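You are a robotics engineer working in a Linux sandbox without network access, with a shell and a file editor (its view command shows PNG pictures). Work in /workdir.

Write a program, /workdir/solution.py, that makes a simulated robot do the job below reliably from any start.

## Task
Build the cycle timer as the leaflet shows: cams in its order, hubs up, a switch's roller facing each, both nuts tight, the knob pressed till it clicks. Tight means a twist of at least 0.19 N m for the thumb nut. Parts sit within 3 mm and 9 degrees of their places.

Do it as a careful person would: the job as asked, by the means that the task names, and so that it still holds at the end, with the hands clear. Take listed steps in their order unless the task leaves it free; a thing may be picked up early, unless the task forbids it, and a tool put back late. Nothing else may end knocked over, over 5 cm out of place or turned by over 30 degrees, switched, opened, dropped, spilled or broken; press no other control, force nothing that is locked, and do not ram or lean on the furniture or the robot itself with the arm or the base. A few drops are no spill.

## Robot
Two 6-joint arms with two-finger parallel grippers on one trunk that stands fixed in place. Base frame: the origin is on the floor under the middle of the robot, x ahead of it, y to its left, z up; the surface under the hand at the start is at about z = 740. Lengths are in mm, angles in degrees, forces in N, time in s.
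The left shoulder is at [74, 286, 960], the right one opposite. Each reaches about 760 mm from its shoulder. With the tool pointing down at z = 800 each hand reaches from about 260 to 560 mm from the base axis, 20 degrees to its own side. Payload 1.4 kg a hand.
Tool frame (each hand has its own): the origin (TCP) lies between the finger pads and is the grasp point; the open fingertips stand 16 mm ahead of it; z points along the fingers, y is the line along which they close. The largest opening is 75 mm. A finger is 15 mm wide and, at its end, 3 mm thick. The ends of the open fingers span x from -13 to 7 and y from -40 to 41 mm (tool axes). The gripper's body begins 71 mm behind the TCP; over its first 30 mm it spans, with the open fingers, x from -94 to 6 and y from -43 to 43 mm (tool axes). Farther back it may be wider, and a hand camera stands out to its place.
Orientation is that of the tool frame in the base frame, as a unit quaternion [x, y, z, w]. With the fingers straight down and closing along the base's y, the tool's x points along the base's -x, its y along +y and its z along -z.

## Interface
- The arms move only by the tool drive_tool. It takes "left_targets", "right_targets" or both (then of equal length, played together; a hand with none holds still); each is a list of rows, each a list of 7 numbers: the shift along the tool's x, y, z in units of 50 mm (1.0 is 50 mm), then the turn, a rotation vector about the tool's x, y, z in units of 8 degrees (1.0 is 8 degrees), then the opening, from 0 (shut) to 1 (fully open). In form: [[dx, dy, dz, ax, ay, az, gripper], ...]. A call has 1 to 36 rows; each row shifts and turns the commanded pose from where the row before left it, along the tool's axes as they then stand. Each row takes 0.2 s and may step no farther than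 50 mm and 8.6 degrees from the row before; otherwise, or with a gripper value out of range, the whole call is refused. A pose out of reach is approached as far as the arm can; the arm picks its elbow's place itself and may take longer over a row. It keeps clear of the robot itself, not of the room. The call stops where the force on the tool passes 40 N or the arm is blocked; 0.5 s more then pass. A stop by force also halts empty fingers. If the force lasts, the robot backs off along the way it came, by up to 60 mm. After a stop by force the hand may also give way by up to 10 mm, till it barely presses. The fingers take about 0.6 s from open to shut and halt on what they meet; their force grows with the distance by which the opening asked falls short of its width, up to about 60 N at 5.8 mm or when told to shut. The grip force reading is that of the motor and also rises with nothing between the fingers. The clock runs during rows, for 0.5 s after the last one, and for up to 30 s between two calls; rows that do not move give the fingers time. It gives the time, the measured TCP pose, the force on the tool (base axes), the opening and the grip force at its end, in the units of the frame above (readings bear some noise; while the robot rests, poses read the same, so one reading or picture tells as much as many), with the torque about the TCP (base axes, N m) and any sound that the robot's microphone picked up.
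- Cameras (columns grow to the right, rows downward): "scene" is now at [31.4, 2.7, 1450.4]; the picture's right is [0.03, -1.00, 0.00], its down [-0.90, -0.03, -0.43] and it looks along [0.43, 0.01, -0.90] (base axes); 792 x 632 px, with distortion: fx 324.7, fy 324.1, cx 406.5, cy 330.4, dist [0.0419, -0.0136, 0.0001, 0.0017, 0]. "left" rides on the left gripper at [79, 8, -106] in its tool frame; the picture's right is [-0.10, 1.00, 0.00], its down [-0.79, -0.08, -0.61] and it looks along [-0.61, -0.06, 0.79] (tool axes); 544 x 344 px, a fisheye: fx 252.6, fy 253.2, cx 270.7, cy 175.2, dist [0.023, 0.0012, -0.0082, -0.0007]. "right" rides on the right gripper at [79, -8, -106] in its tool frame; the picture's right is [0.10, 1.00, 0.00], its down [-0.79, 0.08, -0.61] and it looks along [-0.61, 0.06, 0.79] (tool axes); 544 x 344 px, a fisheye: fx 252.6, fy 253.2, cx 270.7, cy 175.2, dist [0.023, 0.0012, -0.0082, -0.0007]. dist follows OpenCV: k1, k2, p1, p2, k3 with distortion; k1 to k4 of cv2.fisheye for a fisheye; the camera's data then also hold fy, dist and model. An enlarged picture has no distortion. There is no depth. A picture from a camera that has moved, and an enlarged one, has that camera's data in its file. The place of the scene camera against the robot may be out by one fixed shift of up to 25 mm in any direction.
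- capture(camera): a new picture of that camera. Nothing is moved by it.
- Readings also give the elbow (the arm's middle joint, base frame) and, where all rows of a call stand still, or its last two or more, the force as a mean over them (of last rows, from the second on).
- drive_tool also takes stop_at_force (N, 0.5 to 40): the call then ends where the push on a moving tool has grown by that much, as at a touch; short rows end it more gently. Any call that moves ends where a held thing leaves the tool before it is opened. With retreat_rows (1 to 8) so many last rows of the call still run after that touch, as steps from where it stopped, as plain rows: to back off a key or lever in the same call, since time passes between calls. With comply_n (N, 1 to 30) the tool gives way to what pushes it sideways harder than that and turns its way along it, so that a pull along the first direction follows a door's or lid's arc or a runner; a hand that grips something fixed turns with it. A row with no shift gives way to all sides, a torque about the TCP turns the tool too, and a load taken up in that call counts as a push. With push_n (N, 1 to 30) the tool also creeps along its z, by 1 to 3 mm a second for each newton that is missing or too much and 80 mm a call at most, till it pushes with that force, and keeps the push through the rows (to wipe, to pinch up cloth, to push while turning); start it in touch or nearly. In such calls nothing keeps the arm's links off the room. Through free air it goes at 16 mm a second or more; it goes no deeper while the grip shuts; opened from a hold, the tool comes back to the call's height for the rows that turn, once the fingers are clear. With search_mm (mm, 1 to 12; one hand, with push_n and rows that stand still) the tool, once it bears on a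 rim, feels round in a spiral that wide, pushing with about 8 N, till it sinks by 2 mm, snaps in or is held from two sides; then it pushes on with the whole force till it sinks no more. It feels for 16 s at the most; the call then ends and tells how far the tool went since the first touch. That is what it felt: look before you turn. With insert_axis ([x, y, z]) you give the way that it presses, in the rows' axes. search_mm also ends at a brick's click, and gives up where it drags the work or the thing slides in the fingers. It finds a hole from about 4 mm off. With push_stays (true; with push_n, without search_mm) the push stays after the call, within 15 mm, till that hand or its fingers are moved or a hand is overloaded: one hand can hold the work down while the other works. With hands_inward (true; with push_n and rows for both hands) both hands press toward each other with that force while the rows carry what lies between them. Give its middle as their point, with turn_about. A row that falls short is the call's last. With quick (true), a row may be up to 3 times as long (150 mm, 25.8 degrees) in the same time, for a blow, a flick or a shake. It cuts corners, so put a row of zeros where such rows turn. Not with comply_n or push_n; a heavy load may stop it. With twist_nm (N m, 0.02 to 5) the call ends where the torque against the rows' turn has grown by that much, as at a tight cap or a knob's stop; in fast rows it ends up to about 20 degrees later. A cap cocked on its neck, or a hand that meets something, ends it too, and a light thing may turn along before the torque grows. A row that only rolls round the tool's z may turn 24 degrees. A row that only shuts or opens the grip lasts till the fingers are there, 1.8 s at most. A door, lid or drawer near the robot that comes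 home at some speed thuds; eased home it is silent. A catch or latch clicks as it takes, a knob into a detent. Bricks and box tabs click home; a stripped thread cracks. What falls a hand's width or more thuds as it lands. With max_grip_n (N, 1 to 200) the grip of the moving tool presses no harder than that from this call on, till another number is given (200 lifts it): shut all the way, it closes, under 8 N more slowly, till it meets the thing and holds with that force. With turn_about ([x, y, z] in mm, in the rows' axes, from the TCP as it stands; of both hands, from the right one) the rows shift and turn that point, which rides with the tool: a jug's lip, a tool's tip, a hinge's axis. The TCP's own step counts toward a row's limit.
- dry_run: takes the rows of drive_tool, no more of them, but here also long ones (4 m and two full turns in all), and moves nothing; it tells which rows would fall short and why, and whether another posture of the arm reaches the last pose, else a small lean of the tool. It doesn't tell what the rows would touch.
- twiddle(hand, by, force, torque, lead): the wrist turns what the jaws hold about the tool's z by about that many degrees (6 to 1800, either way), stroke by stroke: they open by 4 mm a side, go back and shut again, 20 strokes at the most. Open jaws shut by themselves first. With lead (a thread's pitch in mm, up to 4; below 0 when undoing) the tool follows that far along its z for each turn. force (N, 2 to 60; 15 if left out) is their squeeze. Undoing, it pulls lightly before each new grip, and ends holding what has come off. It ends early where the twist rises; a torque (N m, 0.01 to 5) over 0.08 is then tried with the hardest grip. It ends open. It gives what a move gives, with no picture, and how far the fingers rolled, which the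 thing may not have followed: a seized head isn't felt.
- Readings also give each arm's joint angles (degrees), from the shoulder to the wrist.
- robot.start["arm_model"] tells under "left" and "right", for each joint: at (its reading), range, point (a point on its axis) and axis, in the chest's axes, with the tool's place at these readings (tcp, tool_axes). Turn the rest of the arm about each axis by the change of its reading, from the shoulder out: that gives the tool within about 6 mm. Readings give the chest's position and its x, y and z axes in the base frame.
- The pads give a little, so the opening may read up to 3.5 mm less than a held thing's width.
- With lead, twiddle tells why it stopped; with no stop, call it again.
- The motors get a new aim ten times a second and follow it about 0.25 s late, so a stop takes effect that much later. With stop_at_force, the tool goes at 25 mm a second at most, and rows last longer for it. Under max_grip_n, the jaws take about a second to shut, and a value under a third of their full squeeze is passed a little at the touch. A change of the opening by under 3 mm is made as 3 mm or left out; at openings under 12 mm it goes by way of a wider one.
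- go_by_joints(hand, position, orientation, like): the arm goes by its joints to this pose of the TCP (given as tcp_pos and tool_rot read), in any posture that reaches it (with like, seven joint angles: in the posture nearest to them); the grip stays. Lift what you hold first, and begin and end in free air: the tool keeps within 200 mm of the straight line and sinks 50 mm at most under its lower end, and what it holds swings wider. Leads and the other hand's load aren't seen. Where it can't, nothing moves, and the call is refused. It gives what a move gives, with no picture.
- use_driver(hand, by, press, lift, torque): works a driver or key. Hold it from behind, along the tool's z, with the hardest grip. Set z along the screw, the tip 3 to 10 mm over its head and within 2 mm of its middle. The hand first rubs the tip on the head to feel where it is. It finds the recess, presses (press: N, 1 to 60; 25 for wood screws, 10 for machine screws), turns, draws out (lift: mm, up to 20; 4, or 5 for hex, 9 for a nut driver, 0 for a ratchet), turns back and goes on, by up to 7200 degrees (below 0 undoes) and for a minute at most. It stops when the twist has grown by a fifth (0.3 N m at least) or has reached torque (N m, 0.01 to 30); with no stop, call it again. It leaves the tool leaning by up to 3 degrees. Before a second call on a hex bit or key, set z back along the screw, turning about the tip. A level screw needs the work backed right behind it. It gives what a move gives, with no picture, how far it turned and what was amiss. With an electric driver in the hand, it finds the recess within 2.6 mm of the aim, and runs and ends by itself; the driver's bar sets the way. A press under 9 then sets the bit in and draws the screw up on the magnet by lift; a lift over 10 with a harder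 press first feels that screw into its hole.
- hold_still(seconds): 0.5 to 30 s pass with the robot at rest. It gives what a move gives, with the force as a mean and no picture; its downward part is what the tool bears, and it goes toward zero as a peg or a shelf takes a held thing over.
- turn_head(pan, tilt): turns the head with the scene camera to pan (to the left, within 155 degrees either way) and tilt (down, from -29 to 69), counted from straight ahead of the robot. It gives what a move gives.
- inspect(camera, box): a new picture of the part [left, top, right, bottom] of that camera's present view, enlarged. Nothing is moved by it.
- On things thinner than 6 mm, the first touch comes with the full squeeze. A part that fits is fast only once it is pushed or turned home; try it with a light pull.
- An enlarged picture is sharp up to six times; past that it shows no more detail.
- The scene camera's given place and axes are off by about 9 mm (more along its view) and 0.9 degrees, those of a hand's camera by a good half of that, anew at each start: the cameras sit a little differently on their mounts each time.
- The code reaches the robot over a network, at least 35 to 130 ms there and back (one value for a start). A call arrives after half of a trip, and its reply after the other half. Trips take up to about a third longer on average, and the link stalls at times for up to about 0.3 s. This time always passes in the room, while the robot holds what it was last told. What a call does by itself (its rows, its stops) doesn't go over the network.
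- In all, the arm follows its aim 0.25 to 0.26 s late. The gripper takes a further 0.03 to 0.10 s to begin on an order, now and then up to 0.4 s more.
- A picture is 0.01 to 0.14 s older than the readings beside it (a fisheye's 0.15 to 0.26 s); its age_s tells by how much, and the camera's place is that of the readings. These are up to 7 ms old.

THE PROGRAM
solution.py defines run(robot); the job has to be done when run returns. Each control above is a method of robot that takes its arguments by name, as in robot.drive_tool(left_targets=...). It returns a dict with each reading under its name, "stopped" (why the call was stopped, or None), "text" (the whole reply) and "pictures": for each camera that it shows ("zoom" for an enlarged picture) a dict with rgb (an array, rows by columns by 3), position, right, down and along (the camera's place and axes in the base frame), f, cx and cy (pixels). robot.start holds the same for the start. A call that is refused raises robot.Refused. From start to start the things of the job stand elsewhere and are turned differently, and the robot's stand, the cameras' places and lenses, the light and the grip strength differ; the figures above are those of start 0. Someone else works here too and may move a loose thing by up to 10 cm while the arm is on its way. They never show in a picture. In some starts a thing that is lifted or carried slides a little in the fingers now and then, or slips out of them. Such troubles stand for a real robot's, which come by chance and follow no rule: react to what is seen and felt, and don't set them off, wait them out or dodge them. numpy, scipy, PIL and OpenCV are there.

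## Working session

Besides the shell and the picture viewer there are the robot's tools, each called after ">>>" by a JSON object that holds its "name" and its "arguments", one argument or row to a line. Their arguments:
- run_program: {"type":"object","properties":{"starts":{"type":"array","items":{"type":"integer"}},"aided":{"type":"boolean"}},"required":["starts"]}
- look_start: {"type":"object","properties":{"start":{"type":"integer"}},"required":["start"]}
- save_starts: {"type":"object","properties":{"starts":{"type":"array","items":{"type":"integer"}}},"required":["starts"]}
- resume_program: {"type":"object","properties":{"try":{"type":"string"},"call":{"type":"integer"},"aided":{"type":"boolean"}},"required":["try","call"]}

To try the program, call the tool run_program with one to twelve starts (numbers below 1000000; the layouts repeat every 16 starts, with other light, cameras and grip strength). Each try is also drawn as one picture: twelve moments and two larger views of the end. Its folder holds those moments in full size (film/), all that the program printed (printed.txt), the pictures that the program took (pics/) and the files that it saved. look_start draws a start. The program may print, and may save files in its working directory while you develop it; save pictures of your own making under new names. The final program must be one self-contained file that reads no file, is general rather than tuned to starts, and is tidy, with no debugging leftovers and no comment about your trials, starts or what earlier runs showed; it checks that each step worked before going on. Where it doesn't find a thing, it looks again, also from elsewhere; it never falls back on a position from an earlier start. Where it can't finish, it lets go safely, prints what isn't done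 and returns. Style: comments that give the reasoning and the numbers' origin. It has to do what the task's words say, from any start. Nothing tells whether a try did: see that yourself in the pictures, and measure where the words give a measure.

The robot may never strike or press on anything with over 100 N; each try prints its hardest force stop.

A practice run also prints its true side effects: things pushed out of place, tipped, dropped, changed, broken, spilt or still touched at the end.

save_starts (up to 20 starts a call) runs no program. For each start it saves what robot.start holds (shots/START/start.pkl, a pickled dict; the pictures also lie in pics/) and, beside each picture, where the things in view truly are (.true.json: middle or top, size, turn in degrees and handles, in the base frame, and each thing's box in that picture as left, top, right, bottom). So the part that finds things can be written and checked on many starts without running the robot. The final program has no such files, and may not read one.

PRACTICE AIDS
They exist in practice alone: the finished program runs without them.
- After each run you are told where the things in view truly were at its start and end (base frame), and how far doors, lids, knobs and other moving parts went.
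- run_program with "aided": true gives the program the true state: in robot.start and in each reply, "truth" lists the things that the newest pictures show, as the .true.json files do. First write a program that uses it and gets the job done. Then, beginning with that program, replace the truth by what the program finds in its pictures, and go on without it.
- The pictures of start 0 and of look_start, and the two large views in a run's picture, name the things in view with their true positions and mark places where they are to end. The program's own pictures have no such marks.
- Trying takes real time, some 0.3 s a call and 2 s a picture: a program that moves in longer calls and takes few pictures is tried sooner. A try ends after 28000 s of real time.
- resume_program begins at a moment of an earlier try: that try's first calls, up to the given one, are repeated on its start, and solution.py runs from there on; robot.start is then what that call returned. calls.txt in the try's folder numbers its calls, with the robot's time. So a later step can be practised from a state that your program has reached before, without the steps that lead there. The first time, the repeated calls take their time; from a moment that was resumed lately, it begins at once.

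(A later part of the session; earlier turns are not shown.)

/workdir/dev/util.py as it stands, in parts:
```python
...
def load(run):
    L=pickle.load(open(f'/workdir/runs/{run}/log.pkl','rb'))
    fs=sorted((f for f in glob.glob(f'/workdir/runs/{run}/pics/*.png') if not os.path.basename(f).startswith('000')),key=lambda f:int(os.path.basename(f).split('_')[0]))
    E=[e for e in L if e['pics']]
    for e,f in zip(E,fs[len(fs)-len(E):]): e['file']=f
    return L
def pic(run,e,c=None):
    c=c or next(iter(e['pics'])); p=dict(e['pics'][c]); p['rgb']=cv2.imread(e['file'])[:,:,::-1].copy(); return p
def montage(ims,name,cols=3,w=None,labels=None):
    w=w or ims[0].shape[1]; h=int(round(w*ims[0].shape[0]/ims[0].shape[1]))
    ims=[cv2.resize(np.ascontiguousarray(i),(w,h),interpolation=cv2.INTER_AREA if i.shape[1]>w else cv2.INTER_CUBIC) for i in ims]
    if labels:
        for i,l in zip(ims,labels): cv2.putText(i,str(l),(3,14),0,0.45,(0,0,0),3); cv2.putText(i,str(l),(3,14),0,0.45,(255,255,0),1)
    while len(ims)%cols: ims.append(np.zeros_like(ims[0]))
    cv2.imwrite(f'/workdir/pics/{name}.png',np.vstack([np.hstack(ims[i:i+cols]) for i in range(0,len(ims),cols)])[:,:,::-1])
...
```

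>>> {"name": "run_program", "arguments": {
  "starts": [24,25,26,27,28,29,30,31],
  "aided": true
}}

```text
start 24: the program ran to its end; ended at 5 s after 9 calls; force stops 0; side effects: none; picture: runs/008_start24/film.png
truly, at the start (base frame, mm): timer frame middle [406.0, 170.0, 799.0], turned -96.0 degrees; ratchet wheel middle [268.0, 216.0, 744.0], turned 25.0 degrees; switch spacer middle [208.0, -168.0, 744.0], turned 75.0 degrees; blue cam middle [548.0, 407.0, 745.0], turned -173.0 degrees; micro switch middle [395.0, 36.0, 745.0], turned -139.0 degrees; green cam middle [529.0, 328.0, 745.0], turned 63.0 degrees; micro switch middle [337.0, -113.0, 745.0], turned 121.0 degrees; yellow cam middle [324.0, 461.0, 745.0], turned -90.0 degrees; micro switch middle [330.0, -194.0, 745.0], turned 13.0 degrees; red cam middle [288.0, 38.0, 745.0], turned 57.0 degrees; micro switch middle [213.0, 47.0, 745.0], turned -135.0 degrees; white cam middle [523.0, 76.0, 745.0], turned -96.0 degrees; micro switch middle [399.0, -228.0, 745.0], turned -142.0 degrees; top plate middle [491.0, -59.0, 753.0], turned -96.0 degrees; cycle dial middle [451.0, 369.0, 744.0], turned -132.0 degrees; thumb nut middle [544.0, 132.0, 748.0], turned 101.0 degrees
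truly, at the end (base frame, mm): timer frame middle [406.0, 170.0, 799.0], turned -96.0 degrees; ratchet wheel middle [268.0, 216.0, 744.0], turned 25.0 degrees; switch spacer middle [208.0, -168.0, 744.0], turned 75.0 degrees; blue cam middle [548.0, 407.0, 745.0], turned -173.0 degrees; micro switch middle [395.0, 36.0, 745.0], turned -139.0 degrees; green cam middle [529.0, 328.0, 745.0], turned 63.0 degrees; micro switch middle [337.0, -113.0, 745.0], turned 121.0 degrees; yellow cam middle [324.0, 461.0, 745.0], turned -90.0 degrees; micro switch middle [330.0, -194.0, 745.0], turned 13.0 degrees; red cam middle [288.0, 38.0, 745.0], turned 57.0 degrees; micro switch middle [213.0, 47.0, 745.0], turned -135.0 degrees; white cam middle [523.0, 76.0, 745.0], turned -96.0 degrees; micro switch middle [399.0, -228.0, 745.0], turned -142.0 degrees; top plate middle [491.0, -59.0, 753.0], turned -96.0 degrees; cycle dial middle [451.0, 369.0, 744.0], turned -132.0 degrees; thumb nut middle [544.0, 132.0, 748.0], turned 101.0 degrees
real 8205 8217

start 25: the program ran to its end; ended at 5 s after 9 calls; force stops 0; side effects: none; picture: runs/008_start25/film.png
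truly, at the start (base frame, mm): timer frame middle [421.0, 165.0, 799.0], turned -93.0 degrees; ratchet wheel middle [539.0, 106.0, 744.0], turned 13.0 degrees; switch spacer middle [301.0, -192.0, 744.0], turned 171.0 degrees; blue cam middle [459.0, 410.0, 745.0], turned -77.0 degrees; micro switch middle [522.0, 196.0, 745.0], turned -14.0 degrees; green cam middle [549.0, 301.0, 745.0], turned -102.0 degrees; micro switch middle [288.0, 220.0, 745.0], turned -92.0 degrees; yellow cam middle [360.0, 438.0, 745.0], turned -78.0 degrees; micro switch middle [308.0, 88.0, 745.0], turned 39.0 degrees; red cam middle [396.0, 305.0, 745.0], turned 153.0 degrees; micro switch middle [380.0, -205.0, 745.0], turned -9.0 degrees; white cam middle [468.0, 340.0, 745.0], turned 83.0 degrees; micro switch middle [567.0, -205.0, 745.0], turned -164.0 degrees; top plate middle [478.0, -85.0, 753.0], turned -132.0 degrees; cycle dial middle [334.0, 542.0, 744.0], turned -136.0 degrees; thumb nut middle [231.0, 74.0, 748.0], turned -114.0 degrees
truly, at the end (base frame, mm): timer frame middle [421.0, 165.0, 799.0], turned -93.0 degrees; ratchet wheel middle [539.0, 106.0, 744.0], turned 13.0 degrees; switch spacer middle [301.0, -192.0, 744.0], turned 171.0 degrees; blue cam middle [459.0, 410.0, 745.0], turned -77.0 degrees; micro switch middle [522.0, 196.0, 745.0], turned -14.0 degrees; green cam middle [549.0, 301.0, 745.0], turned -102.0 degrees; micro switch middle [288.0, 220.0, 745.0], turned -92.0 degrees; yellow cam middle [360.0, 438.0, 745.0], turned -78.0 degrees; micro switch middle [308.0, 88.0, 745.0], turned 39.0 degrees; red cam middle [396.0, 305.0, 745.0], turned 153.0 degrees; micro switch middle [380.0, -205.0, 745.0], turned -9.0 degrees; white cam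 middle [468.0, 340.0, 745.0], turned 83.0 degrees; micro switch middle [567.0, -205.0, 745.0], turned -164.0 degrees; top plate middle [478.0, -85.0, 753.0], turned -132.0 degrees; cycle dial middle [334.0, 542.0, 744.0], turned -136.0 degrees; thumb nut middle [231.0, 74.0, 748.0], turned -114.0 degrees
real 8179 8194

start 26: the program ran to its end; ended at 4 s after 9 calls; force stops 0; side effects: none; picture: runs/008_start26/film.png
truly, at the start (base frame, mm): timer frame middle [485.0, 150.0, 799.0], turned -88.0 degrees; ratchet wheel middle [518.0, 416.0, 744.0], turned -119.0 degrees; switch spacer middle [495.0, -168.0, 744.0], turned -93.0 degrees; blue cam middle [418.0, 369.0, 745.0], turned -72.0 degrees; micro switch middle [574.0, 98.0, 745.0], turned 163.0 degrees; green cam middle [432.0, 271.0, 745.0], turned 94.0 degrees; micro switch middle [301.0, -53.0, 745.0], turned 172.0 degrees; yellow cam middle [252.0, 324.0, 745.0], turned -43.0 degrees; micro switch middle [399.0, -85.0, 745.0], turned 117.0 degrees; red cam middle [381.0, 102.0, 745.0], turned 70.0 degrees; micro switch middle [293.0, 103.0, 745.0], turned 161.0 degrees; white cam middle [390.0, 193.0, 745.0], turned -121.0 degrees; micro switch middle [348.0, -225.0, 745.0], turned -70.0 degrees; top plate middle [570.0, -53.0, 753.0], turned -60.0 degrees; cycle dial middle [309.0, 507.0, 744.0], turned -140.0 degrees; thumb nut middle [269.0, 21.0, 748.0], turned -162.0 degrees
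truly, at the end (base frame, mm): timer frame middle [485.0, 150.0, 799.0], turned -88.0 degrees; ratchet wheel middle [518.0, 416.0, 744.0], turned -119.0 degrees; switch spacer middle [495.0, -168.0, 744.0], turned -93.0 degrees; blue cam middle [418.0, 369.0, 745.0], turned -72.0 degrees; micro switch middle [574.0, 98.0, 745.0], turned 163.0 degrees; green cam middle [432.0, 271.0, 745.0], turned 94.0 degrees; micro switch middle [301.0, -53.0, 745.0], turned 172.0 degrees; yellow cam middle [252.0, 324.0, 745.0], turned -43.0 degrees; micro switch middle [399.0, -85.0, 745.0], turned 117.0 degrees; red cam middle [381.0, 102.0, 745.0], turned 70.0 degrees; micro switch middle [293.0, 103.0, 745.0], turned 161.0 degrees; white cam middle [390.0, 193.0, 745.0], turned -121.0 degrees; micro switch middle [348.0, -225.0, 745.0], turned -70.0 degrees; top plate middle [570.0, -53.0, 753.0], turned -60.0 degrees; cycle dial middle [309.0, 507.0, 744.0], turned -140.0 degrees; thumb nut middle [269.0, 21.0, 748.0], turned -162.0 degrees
real 8205 8217

start 27: the program ran to its end; ended at 6 s after 9 calls; force stops 0; side effects: none; picture: runs/008_start27/film.png
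truly, at the start (base frame, mm): timer frame middle [376.0, 258.0, 799.0], turned -48.0 degrees; ratchet wheel middle [195.0, 192.0, 744.0], turned -50.0 degrees; switch spacer middle [544.0, 79.0, 744.0], turned -134.0 degrees; blue cam middle [306.0, 403.0, 745.0], turned -173.0 degrees; micro switch middle [405.0, 401.0, 745.0], turned 177.0 degrees; green cam middle [222.0, 385.0, 745.0], turned -102.0 degrees; micro switch middle [374.0, 68.0, 745.0], turned -78.0 degrees; yellow cam middle [280.0, 204.0, 745.0], turned -1.0 degrees; micro switch middle [239.0, 122.0, 745.0], turned 57.0 degrees; red cam middle [495.0, 342.0, 745.0], turned 158.0 degrees; micro switch middle [571.0, -99.0, 745.0], turned 33.0 degrees; white cam middle [210.0, 581.0, 745.0], turned -115.0 degrees; micro switch middle [637.0, 8.0, 745.0], turned 94.0 degrees; top plate middle [613.0, 196.0, 753.0], turned -52.0 degrees; cycle dial middle [169.0, 451.0, 744.0], turned -63.0 degrees; thumb nut middle [336.0, 148.0, 748.0], turned -87.0 degrees
truly, at the end (base frame, mm): timer frame middle [376.0, 258.0, 799.0], turned -48.0 degrees; ratchet wheel middle [195.0, 192.0, 744.0], turned -50.0 degrees; switch spacer middle [544.0, 79.0, 744.0], turned -134.0 degrees; blue cam middle [306.0, 403.0, 745.0], turned -173.0 degrees; micro switch middle [405.0, 401.0, 745.0], turned 177.0 degrees; green cam middle [222.0, 385.0, 745.0], turned -102.0 degrees; micro switch middle [374.0, 68.0, 745.0], turned -78.0 degrees; yellow cam middle [280.0, 204.0, 745.0], turned -1.0 degrees; micro switch middle [239.0, 122.0, 745.0], turned 57.0 degrees; red cam middle [495.0, 342.0, 745.0], turned 158.0 degrees; micro switch middle [571.0, -99.0, 745.0], turned 33.0 degrees; white cam middle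 [210.0, 581.0, 745.0], turned -115.0 degrees; micro switch middle [637.0, 8.0, 745.0], turned 94.0 degrees; top plate middle [613.0, 196.0, 753.0], turned -52.0 degrees; cycle dial middle [169.0, 451.0, 744.0], turned -63.0 degrees; thumb nut middle [336.0, 148.0, 748.0], turned -87.0 degrees
real 8178 8195

start 28: the program ran to its end; ended at 5 s after 9 calls; force stops 0; side effects: none; picture: runs/008_start28/film.png
truly, at the start (base frame, mm): timer frame middle [497.0, 98.0, 799.0], turned -85.0 degrees; ratchet wheel middle [352.0, 121.0, 744.0], turned -46.0 degrees; switch spacer middle [580.0, -14.0, 744.0], turned -117.0 degrees; blue cam middle [612.0, 355.0, 745.0], turned 12.0 degrees; micro switch middle [455.0, -291.0, 745.0], turned 151.0 degrees; green cam middle [603.0, 229.0, 745.0], turned -162.0 degrees; micro switch middle [402.0, -178.0, 745.0], turned -35.0 degrees; yellow cam middle [323.0, 271.0, 745.0], turned -95.0 degrees; micro switch middle [365.0, -278.0, 745.0], turned -24.0 degrees; red cam middle [605.0, 107.0, 745.0], turned 89.0 degrees; micro switch middle [359.0, -36.0, 745.0], turned -11.0 degrees; white cam middle [517.0, 356.0, 745.0], turned -117.0 degrees; micro switch middle [432.0, -34.0, 745.0], turned 108.0 degrees; top plate middle [524.0, -163.0, 753.0], turned -87.0 degrees; cycle dial middle [361.0, 452.0, 744.0], turned -111.0 degrees; thumb nut middle [323.0, 22.0, 748.0], turned -76.0 degrees
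truly, at the end (base frame, mm): timer frame middle [497.0, 98.0, 799.0], turned -85.0 degrees; ratchet wheel middle [352.0, 121.0, 744.0], turned -46.0 degrees; switch spacer middle [580.0, -14.0, 744.0], turned -117.0 degrees; blue cam middle [612.0, 355.0, 745.0], turned 12.0 degrees; micro switch middle [455.0, -291.0, 745.0], turned 151.0 degrees; green cam middle [603.0, 229.0, 745.0], turned -162.0 degrees; micro switch middle [402.0, -178.0, 745.0], turned -35.0 degrees; yellow cam middle [323.0, 271.0, 745.0], turned -95.0 degrees; micro switch middle [365.0, -278.0, 745.0], turned -24.0 degrees; red cam middle [605.0, 107.0, 745.0], turned 89.0 degrees; micro switch middle [359.0, -36.0, 745.0], turned -11.0 degrees; white cam middle [517.0, 356.0, 745.0], turned -117.0 degrees; micro switch middle [432.0, -34.0, 745.0], turned 108.0 degrees; top plate middle [524.0, -163.0, 753.0], turned -87.0 degrees; cycle dial middle [361.0, 452.0, 744.0], turned -111.0 degrees; thumb nut middle [323.0, 22.0, 748.0], turned -76.0 degrees
real 8206 8218

start 29: the program ran to its end; ended at 5 s after 9 calls; force stops 0; side effects: none; picture: runs/008_start29/film.png
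truly, at the start (base frame, mm): timer frame middle [415.0, 206.0, 799.0], turned -177.0 degrees; ratchet wheel middle [223.0, 223.0, 744.0], turned -35.0 degrees; switch spacer middle [206.0, -117.0, 744.0], turned -147.0 degrees; blue cam middle [367.0, 397.0, 745.0], turned -34.0 degrees; micro switch middle [370.0, -155.0, 745.0], turned -148.0 degrees; green cam middle [450.0, 62.0, 745.0], turned -27.0 degrees; micro switch middle [248.0, 4.0, 745.0], turned -1.0 degrees; yellow cam middle [251.0, 309.0, 745.0], turned -75.0 degrees; micro switch middle [344.0, 93.0, 745.0], turned -82.0 degrees; red cam middle [398.0, 302.0, 745.0], turned 165.0 degrees; micro switch middle [329.0, -40.0, 745.0], turned -161.0 degrees; white cam middle [273.0, 125.0, 745.0], turned -125.0 degrees; micro switch middle [338.0, -227.0, 745.0], turned -106.0 degrees; top plate middle [463.0, -63.0, 753.0], turned -95.0 degrees; cycle dial middle [424.0, 492.0, 744.0], turned -104.0 degrees; thumb nut middle [188.0, 43.0, 748.0], turned -4.0 degrees
truly, at the end (base frame, mm): timer frame middle [415.0, 206.0, 799.0], turned -177.0 degrees; ratchet wheel middle [223.0, 223.0, 744.0], turned -35.0 degrees; switch spacer middle [206.0, -117.0, 744.0], turned -147.0 degrees; blue cam middle [367.0, 397.0, 745.0], turned -34.0 degrees; micro switch middle [370.0, -155.0, 745.0], turned -148.0 degrees; green cam middle [450.0, 62.0, 745.0], turned -27.0 degrees; micro switch middle [248.0, 4.0, 745.0], turned -1.0 degrees; yellow cam middle [251.0, 309.0, 745.0], turned -75.0 degrees; micro switch middle [344.0, 93.0, 745.0], turned -82.0 degrees; red cam middle [398.0, 302.0, 745.0], turned 165.0 degrees; micro switch middle [329.0, -40.0, 745.0], turned -161.0 degrees; white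 cam middle [273.0, 125.0, 745.0], turned -125.0 degrees; micro switch middle [338.0, -227.0, 745.0], turned -106.0 degrees; top plate middle [463.0, -63.0, 753.0], turned -95.0 degrees; cycle dial middle [424.0, 492.0, 744.0], turned -104.0 degrees; thumb nut middle [188.0, 43.0, 748.0], turned -4.0 degrees
real 8179 8194

start 30: the program ran to its end; ended at 5 s after 9 calls; force stops 0; side effects: none; picture: runs/008_start30/film.png
truly, at the start (base frame, mm): timer frame middle [393.0, 104.0, 799.0], turned 21.0 degrees; ratchet wheel middle [270.0, 55.0, 744.0], turned -52.0 degrees; switch spacer middle [369.0, -186.0, 744.0], turned 105.0 degrees; blue cam middle [220.0, 144.0, 745.0], turned -29.0 degrees; micro switch middle [573.0, -223.0, 745.0], turned -179.0 degrees; green cam middle [369.0, 229.0, 745.0], turned -125.0 degrees; micro switch middle [400.0, -324.0, 745.0], turned -68.0 degrees; yellow cam middle [182.0, 202.0, 745.0], turned -59.0 degrees; micro switch middle [643.0, -107.0, 745.0], turned 94.0 degrees; red cam middle [301.0, 197.0, 745.0], turned 22.0 degrees; micro switch middle [323.0, -126.0, 745.0], turned -77.0 degrees; white cam middle [322.0, 316.0, 745.0], turned -67.0 degrees; micro switch middle [341.0, -39.0, 745.0], turned 119.0 degrees; top plate middle [482.0, -72.0, 753.0], turned -53.0 degrees; cycle dial middle [248.0, 355.0, 744.0], turned -72.0 degrees; thumb nut middle [516.0, -10.0, 748.0], turned -37.0 degrees
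truly, at the end (base frame, mm): timer frame middle [393.0, 104.0, 799.0], turned 21.0 degrees; ratchet wheel middle [270.0, 55.0, 744.0], turned -52.0 degrees; switch spacer middle [369.0, -186.0, 744.0], turned 105.0 degrees; blue cam middle [220.0, 144.0, 745.0], turned -29.0 degrees; micro switch middle [573.0, -223.0, 745.0], turned -179.0 degrees; green cam middle [369.0, 229.0, 745.0], turned -125.0 degrees; micro switch middle [400.0, -324.0, 745.0], turned -68.0 degrees; yellow cam middle [182.0, 202.0, 745.0], turned -59.0 degrees; micro switch middle [643.0, -107.0, 745.0], turned 94.0 degrees; red cam middle [301.0, 197.0, 745.0], turned 22.0 degrees; micro switch middle [323.0, -126.0, 745.0], turned -77.0 degrees; white cam middle [322.0, 316.0, 745.0], turned -67.0 degrees; micro switch middle [341.0, -39.0, 745.0], turned 119.0 degrees; top plate middle [482.0, -72.0, 753.0], turned -53.0 degrees; cycle dial middle [248.0, 355.0, 744.0], turned -72.0 degrees; thumb nut middle [516.0, -10.0, 748.0], turned -37.0 degrees
real 8206 8218

start 31: the program ran to its end; ended at 4 s after 9 calls; force stops 0; side effects: none; picture: runs/008_start31/film.png
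truly, at the start (base frame, mm): timer frame middle [454.0, 166.0, 799.0], turned -99.0 degrees; ratchet wheel middle [278.0, 254.0, 744.0], turned -42.0 degrees; switch spacer middle [344.0, 43.0, 744.0], turned -43.0 degrees; blue cam middle [583.0, 267.0, 745.0], turned 75.0 degrees; micro switch middle [351.0, -160.0, 745.0], turned 57.0 degrees; green cam middle [544.0, 69.0, 745.0], turned -91.0 degrees; micro switch middle [273.0, -19.0, 745.0], turned -94.0 degrees; yellow cam middle [491.0, 334.0, 745.0], turned -100.0 degrees; micro switch middle [353.0, -89.0, 745.0], turned -79.0 degrees; red cam middle [313.0, 129.0, 745.0], turned 171.0 degrees; micro switch middle [237.0, 51.0, 745.0], turned -85.0 degrees; white cam middle [573.0, 434.0, 745.0], turned -103.0 degrees; micro switch middle [562.0, -189.0, 745.0], turned 123.0 degrees; top plate middle [494.0, -70.0, 753.0], turned -96.0 degrees; cycle dial middle [503.0, 440.0, 744.0], turned -103.0 degrees; thumb nut middle [439.0, 358.0, 748.0], turned -127.0 degrees
truly, at the end (base frame, mm): timer frame middle [454.0, 166.0, 799.0], turned -99.0 degrees; ratchet wheel middle [278.0, 254.0, 744.0], turned -42.0 degrees; switch spacer middle [344.0, 43.0, 744.0], turned -43.0 degrees; blue cam middle [583.0, 267.0, 745.0], turned 75.0 degrees; micro switch middle [351.0, -160.0, 745.0], turned 57.0 degrees; green cam middle [544.0, 69.0, 745.0], turned -91.0 degrees; micro switch middle [273.0, -19.0, 745.0], turned -94.0 degrees; yellow cam middle [491.0, 334.0, 745.0], turned -100.0 degrees; micro switch middle [353.0, -89.0, 745.0], turned -79.0 degrees; red cam middle [313.0, 129.0, 745.0], turned 171.0 degrees; micro switch middle [237.0, 51.0, 745.0], turned -85.0 degrees; white cam middle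 [573.0, 434.0, 745.0], turned -103.0 degrees; micro switch middle [562.0, -189.0, 745.0], turned 123.0 degrees; top plate middle [494.0, -70.0, 753.0], turned -96.0 degrees; cycle dial middle [503.0, 440.0, 744.0], turned -103.0 degrees; thumb nut middle [439.0, 358.0, 748.0], turned -127.0 degrees
real 8179 8192
```

```bash
cd /workdir/dev && python3 - <<'EOF'
from util import *
runs=[os.path.basename(glob.glob(f'../runs/00[78]_start{s}')[0]) for s in range(16,32)]
montage([pic(r,load(r)[-1])['rgb'] for r in runs],'d1',4,400,runs)
montage([pic(r,load(r)[1])['rgb'][60:520,100:720] for r in runs],'d2',4,450,runs)
EOF
```

```text
(no output)
```

View /workdir/pics/d1.png

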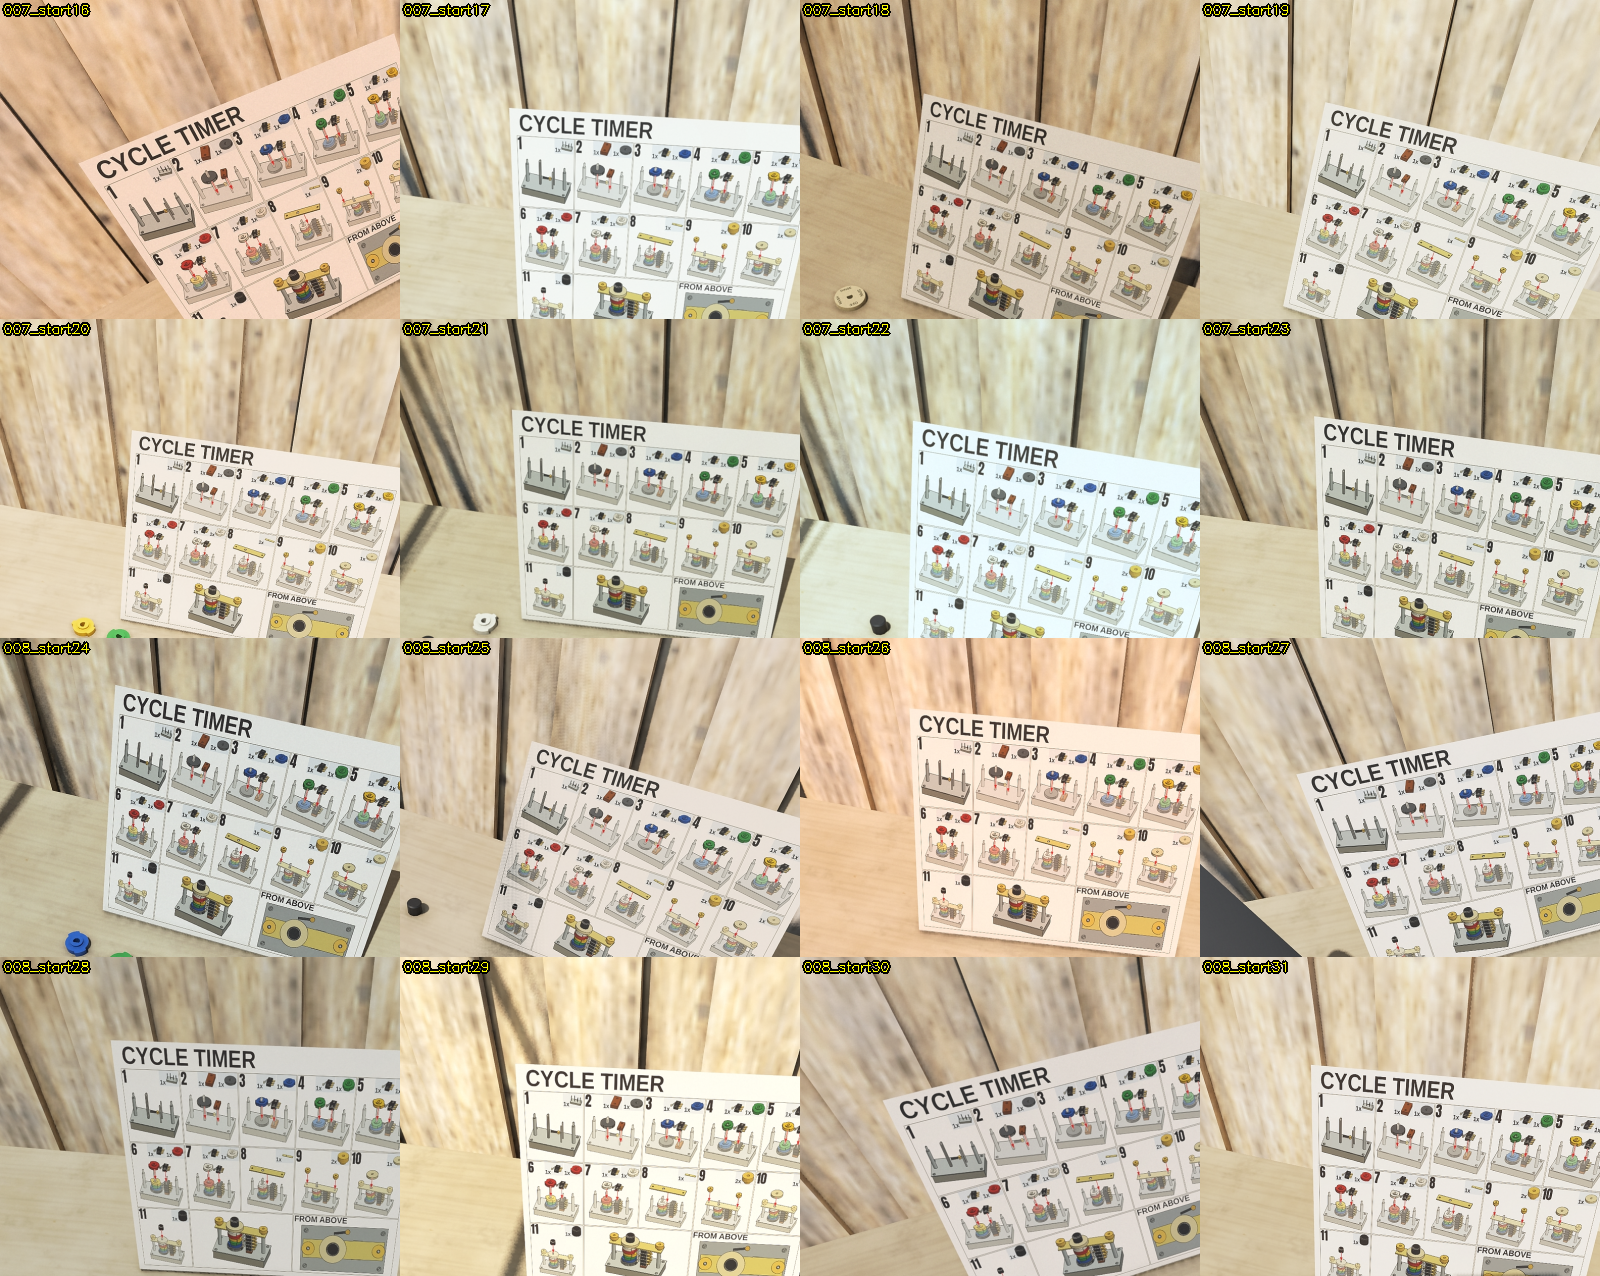

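View /workdir/pics/d2.png

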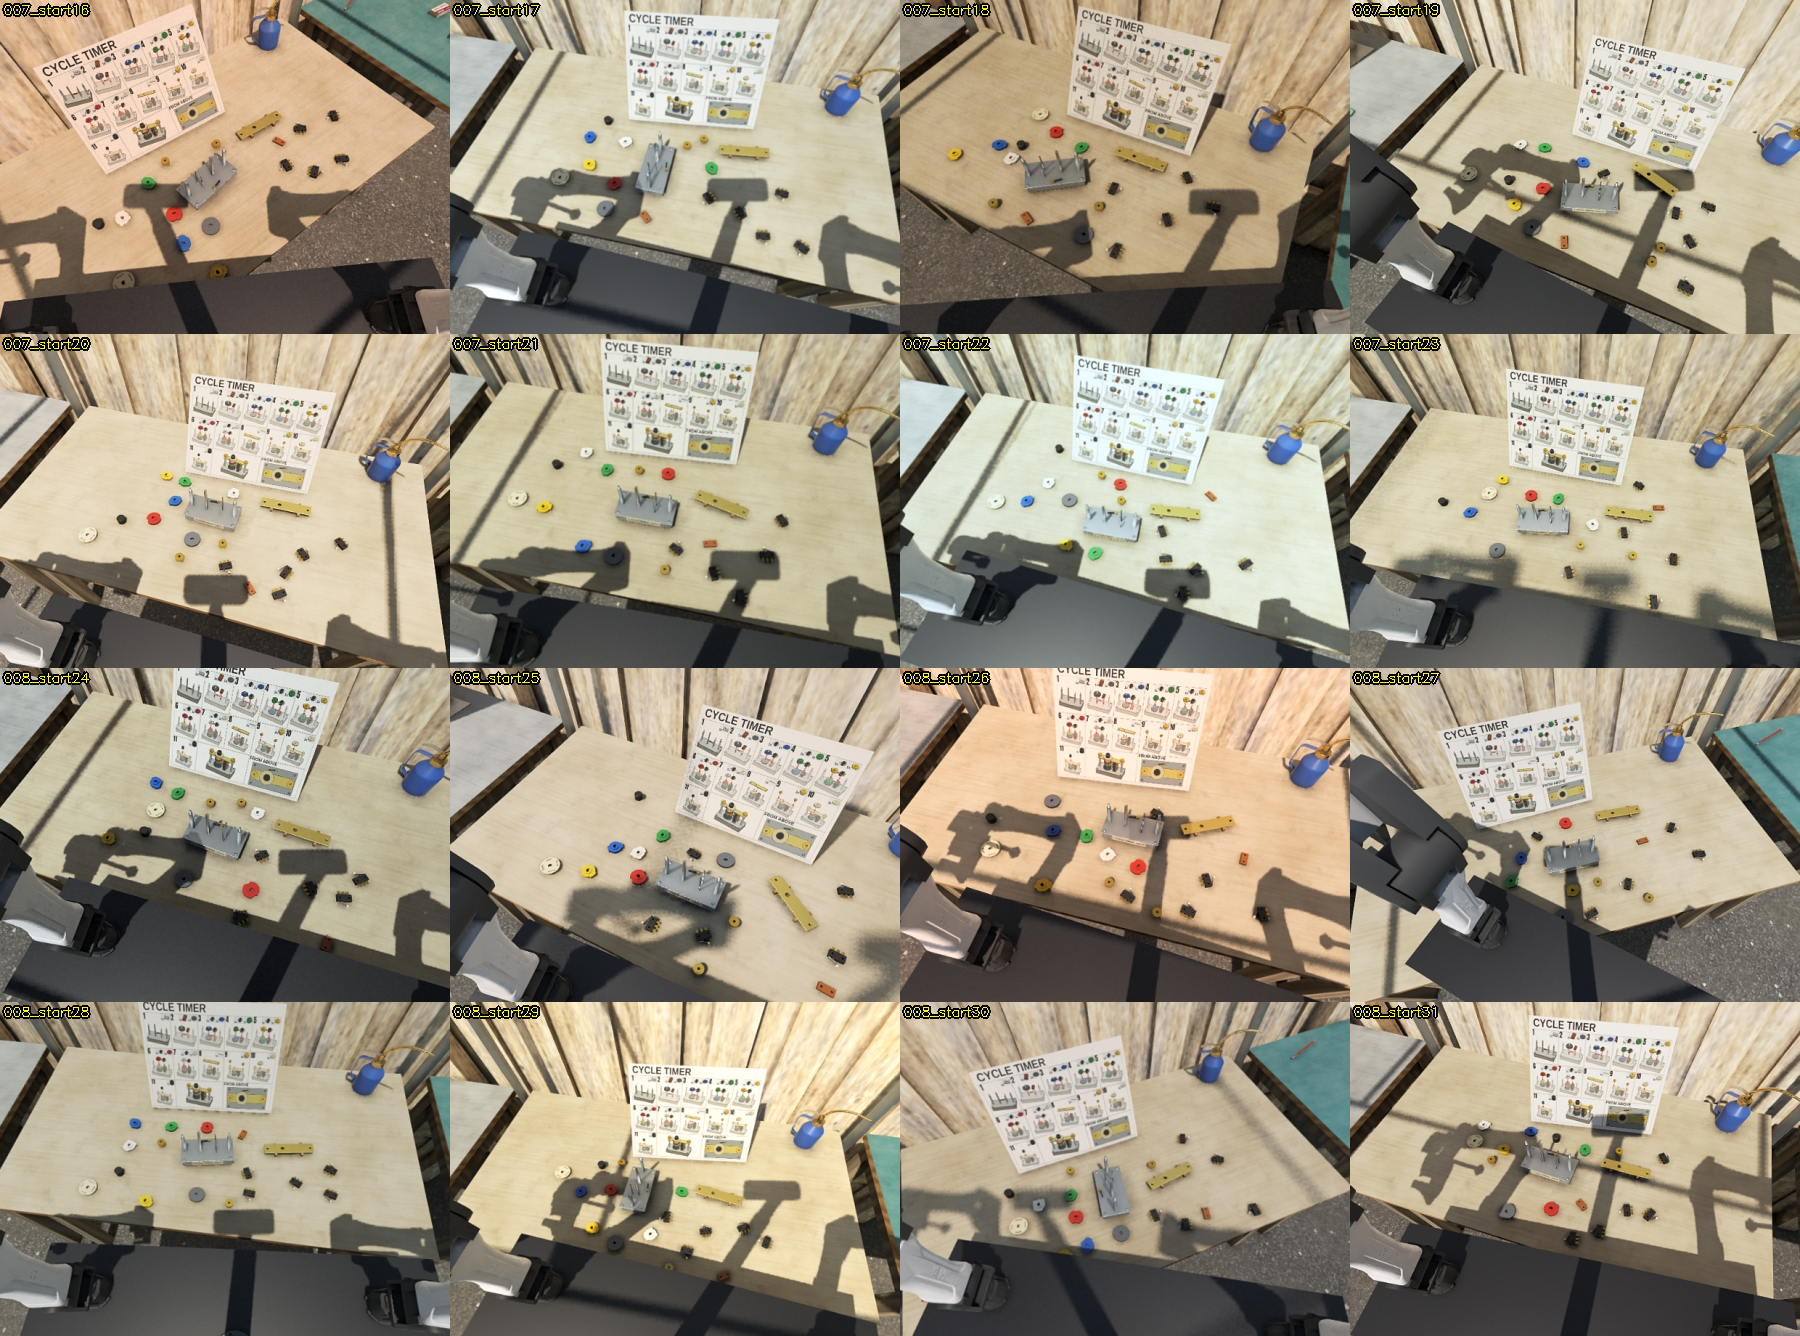

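```bash
cd /workdir; ls dev; wc -l dev/*.py
```

```text
base.py
core.py
e1.py
e2.py
e3.py
e4.py
frames.pkl
frames2.pkl
items.pkl
kin0.py
parts.pkl
shapes0.py
t1.py
t2.py
t3.py
t4.py
t5.py
util.py
vis.py
   29 dev/base.py
   97 dev/core.py
   32 dev/e1.py
   38 dev/e2.py
   44 dev/e3.py
   24 dev/e4.py
   31 dev/kin0.py
   69 dev/shapes0.py
   24 dev/t1.py
    7 dev/t2.py
   21 dev/t3.py
   24 dev/t4.py
   16 dev/t5.py
   46 dev/util.py
  141 dev/vis.py
  643 total
```

```bash
cd /workdir; cat dev/core.py
```

```text
import numpy as np, pickle, time, os, sys, cv2
from scipy.spatial.transform import Rotation as Rot
np.set_printoptions(precision=2, suppress=True, linewidth=170)
rad, deg = np.radians, np.degrees
def rx(a):
    c,s=np.cos(rad(a)),np.sin(rad(a)); return np.array([[1,0,0],[0,c,-s],[0,s,c]])
def ry(a):
    c,s=np.cos(rad(a)),np.sin(rad(a)); return np.array([[c,0,s],[0,1,0],[-s,0,c]])
def rz(a):
    c,s=np.cos(rad(a)),np.sin(rad(a)); return np.array([[c,-s,0],[s,c,0],[0,0,1]])
def pose(R=None,p=(0,0,0)):
    T=np.eye(4)
    if R is not None: T[:3,:3]=R
    T[:3,3]=p; return T
def inv(T):
    return pose(T[:3,:3].T,-T[:3,:3].T@T[:3,3])
def rotvec(R): return deg(cv2.Rodrigues(np.ascontiguousarray(R[:3,:3]))[0].ravel())
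def rotmat(v): return cv2.Rodrigues(rad(np.asarray(v,float)))[0]
def apply(T,P): return np.asarray(P)@T[:3,:3].T+T[:3,3]
def wrap(a): return (a+180)%360-180
def down(yaw,pitch=0): return rz(yaw)@ry(180+pitch)
SIDE={'left':1,'right':-1}
TOOL=np.array([44.,0,166.3])
LO=np.array([-148,-88,2,-88,-88,-118.]); HI=np.array([148,118,175,88,88,118.])
def fk(h,q):
    a=rad([q[1],q[1]+q[2]-13.76,q[1]+q[2]+q[3]]); L=np.array([264,252.2,74])
    Z=rz(q[0]); W=np.array([60,300*SIDE[h],960])+Z@[20+L@np.sin(a),0,L@np.cos(a)]
    R=Z@ry(q[1]+q[2]+q[3])@rx(-q[4])@rz(q[5])
    return pose(R,W+R@TOOL)
def ik(h,T):
    W=T[:3,3]-T[:3,:3]@TOOL-[60,300*SIDE[h],960]
    az=deg(np.arctan2(W[1],W[0])); M=rz(-az)@T[:3,:3]
    b=deg(np.arcsin(np.clip(M[1,2],-1,1))); t=deg(np.arctan2(M[0,2],M[2,2]))%360; c=deg(np.arctan2(M[1,0],M[1,1]))
    u=np.hypot(W[0],W[1])-20-74*np.sin(rad(t)); v=W[2]-74*np.cos(rad(t))
    k=(u*u+v*v-264**2-252.2**2)/(2*264*252.2)
    if abs(k)>1: return None
    e=np.arccos(k); q2=deg(np.arctan2(u,v)-np.arctan2(252.2*np.sin(e),264+252.2*np.cos(e))); q3=deg(e)+13.76
    return np.array([az,q2,q3,t-q2-q3,b,c])
def feasible(q,m=2): return q is not None and (q>LO+m).all() and (q<HI-m).all()
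def project(cam,P):
    d=np.asarray(P,float)-cam['position']
    return pixel(cam,np.stack([d@cam['right'],d@cam['down'],d@cam['along']],-1))
def pixel(cam,C):
    m=cam.get('model'); x,y,z=C[...,0],C[...,1],C[...,2]
    if m=='fisheye':
        k=cam['dist']; r=np.maximum(np.hypot(x,y),1e-9); t=np.arctan2(r,z); s=t*(1+k[0]*t**2+k[1]*t**4+k[2]*t**6+k[3]*t**8)/r; a,b=x*s,y*s
    else:
        a,b=x/z,y/z
        if m:
            k=cam['dist']; r2=a*a+b*b; s=1+k[0]*r2+k[1]*r2*r2+k[4]*r2**3
            a,b=a*s+2*k[2]*a*b+k[3]*(r2+2*a*a), b*s+k[2]*(r2+2*b*b)+2*k[3]*a*b
    return np.stack([cam['cx']+cam['f']*a,cam['cy']+cam.get('fy',cam['f'])*b],-1)
def campose(cam):
    R=np.stack([cam['right'],cam['down'],cam['along']],1); U,_,V=np.linalg.svd(R)
    return pose(U@V,cam['position'])
class Bot:
    def __init__(s, robot):
        s.r=robot; s.last=robot.start; s.log=[]; s.n=0; s.note=None; s.cams=dict(robot.start['pictures'])
    def call(s,name,**k):
        t=time.time(); r=getattr(s.r,name)(**k); s.n+=1
        if 'left_tcp_pos' in r: s.last=r
        s.log.append(dict(n=s.n,name=name,args=k,note=s.note,reply={a:b for a,b in r.items() if a!='pictures'},pics={c:{a:b for a,b in p.items() if a!='rgb'} for c,p in r.get('pictures',{}).items()},last={a:b for a,b in s.last.items() if a not in('pictures','truth','text')}))
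        s.dt=time.time()-t
        return r
    def save(s): pickle.dump(s.log,open('log.pkl','wb'))
def read_pose(r,h): return pose(Rot.from_quat(r[h+'_tool_rot']).as_matrix(),r[h+'_tcp_pos'])
def nominal_mount(h):
    s=SIDE[h]; R=np.array([[-0.10*s,1.0,0],[-0.79,-0.08*s,-0.61],[-0.61,-0.06*s,0.79]]).T; U,_,V=np.linalg.svd(R)
    return pose(U@V,[79,8*s,-106])
class Arm:
    def __init__(s,b,h):
        s.b=b;s.h=h;s.cmd=s.T(); s.g=1.; s.lens={k:v for k,v in b.r.start['pictures'][h].items() if k!='rgb'} if h in b.r.start.get('pictures',{}) else None
    def T(s): return read_pose(s.b.last,s.h)
    def q(s): return ik(s.h,s.T())
    def rows(s,path):
        out=[]
        for T in path:
            D=inv(s.cmd)@T; out.append([*map(float,D[:3,3]/50),*map(float,rotvec(D)/8),float(s.g)]); s.cmd=T
        return out
    def drive(s,path,**k):
        rows=s.rows(path)
        for i in range(0,len(rows),36): r=s.b.call('drive_tool',**{s.h+'_targets':rows[i:i+36]},**k)
        s.b.log[-1]['cmd']=s.cmd.copy()
        return r
    def line(s,A,B,step=45,turn=8):
        D=inv(A)@B; v=rotvec(D); n=max(1,int(np.ceil(np.linalg.norm(D[:3,3])/step)),int(np.ceil(np.linalg.norm(v)/turn)))
        return [A@pose(rotmat(v*i/n),D[:3,3]*i/n) for i in range(1,n+1)]
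    def jpath(s,A,B):
        qa,qb=ik(s.h,A),ik(s.h,B); n=1
        while True:
            P=[A]+[fk(s.h,qa+(qb-qa)*i/n) for i in range(1,n+1)]
            if all(np.linalg.norm((inv(a)@b)[:3,3])<48 and np.linalg.norm(rotvec(inv(a)@b))<8.3 for a,b in zip(P,P[1:])): return P[1:]
            n+=1
    def zoom(s,P,size,T=None):
        C=apply(inv((s.T() if T is None else T)@nominal_mount(s.h)),P); u,v=pixel(s.lens,C); w=max(45,size/np.linalg.norm(C)*252/2)
        u=np.clip(u,w,544-w); v=np.clip(v,min(w,171),344-min(w,171))
        return s.b.call('inspect',camera=s.h,box=[int(u-w),int(max(0,v-w)),int(u+w),int(min(344,v+w))])
```

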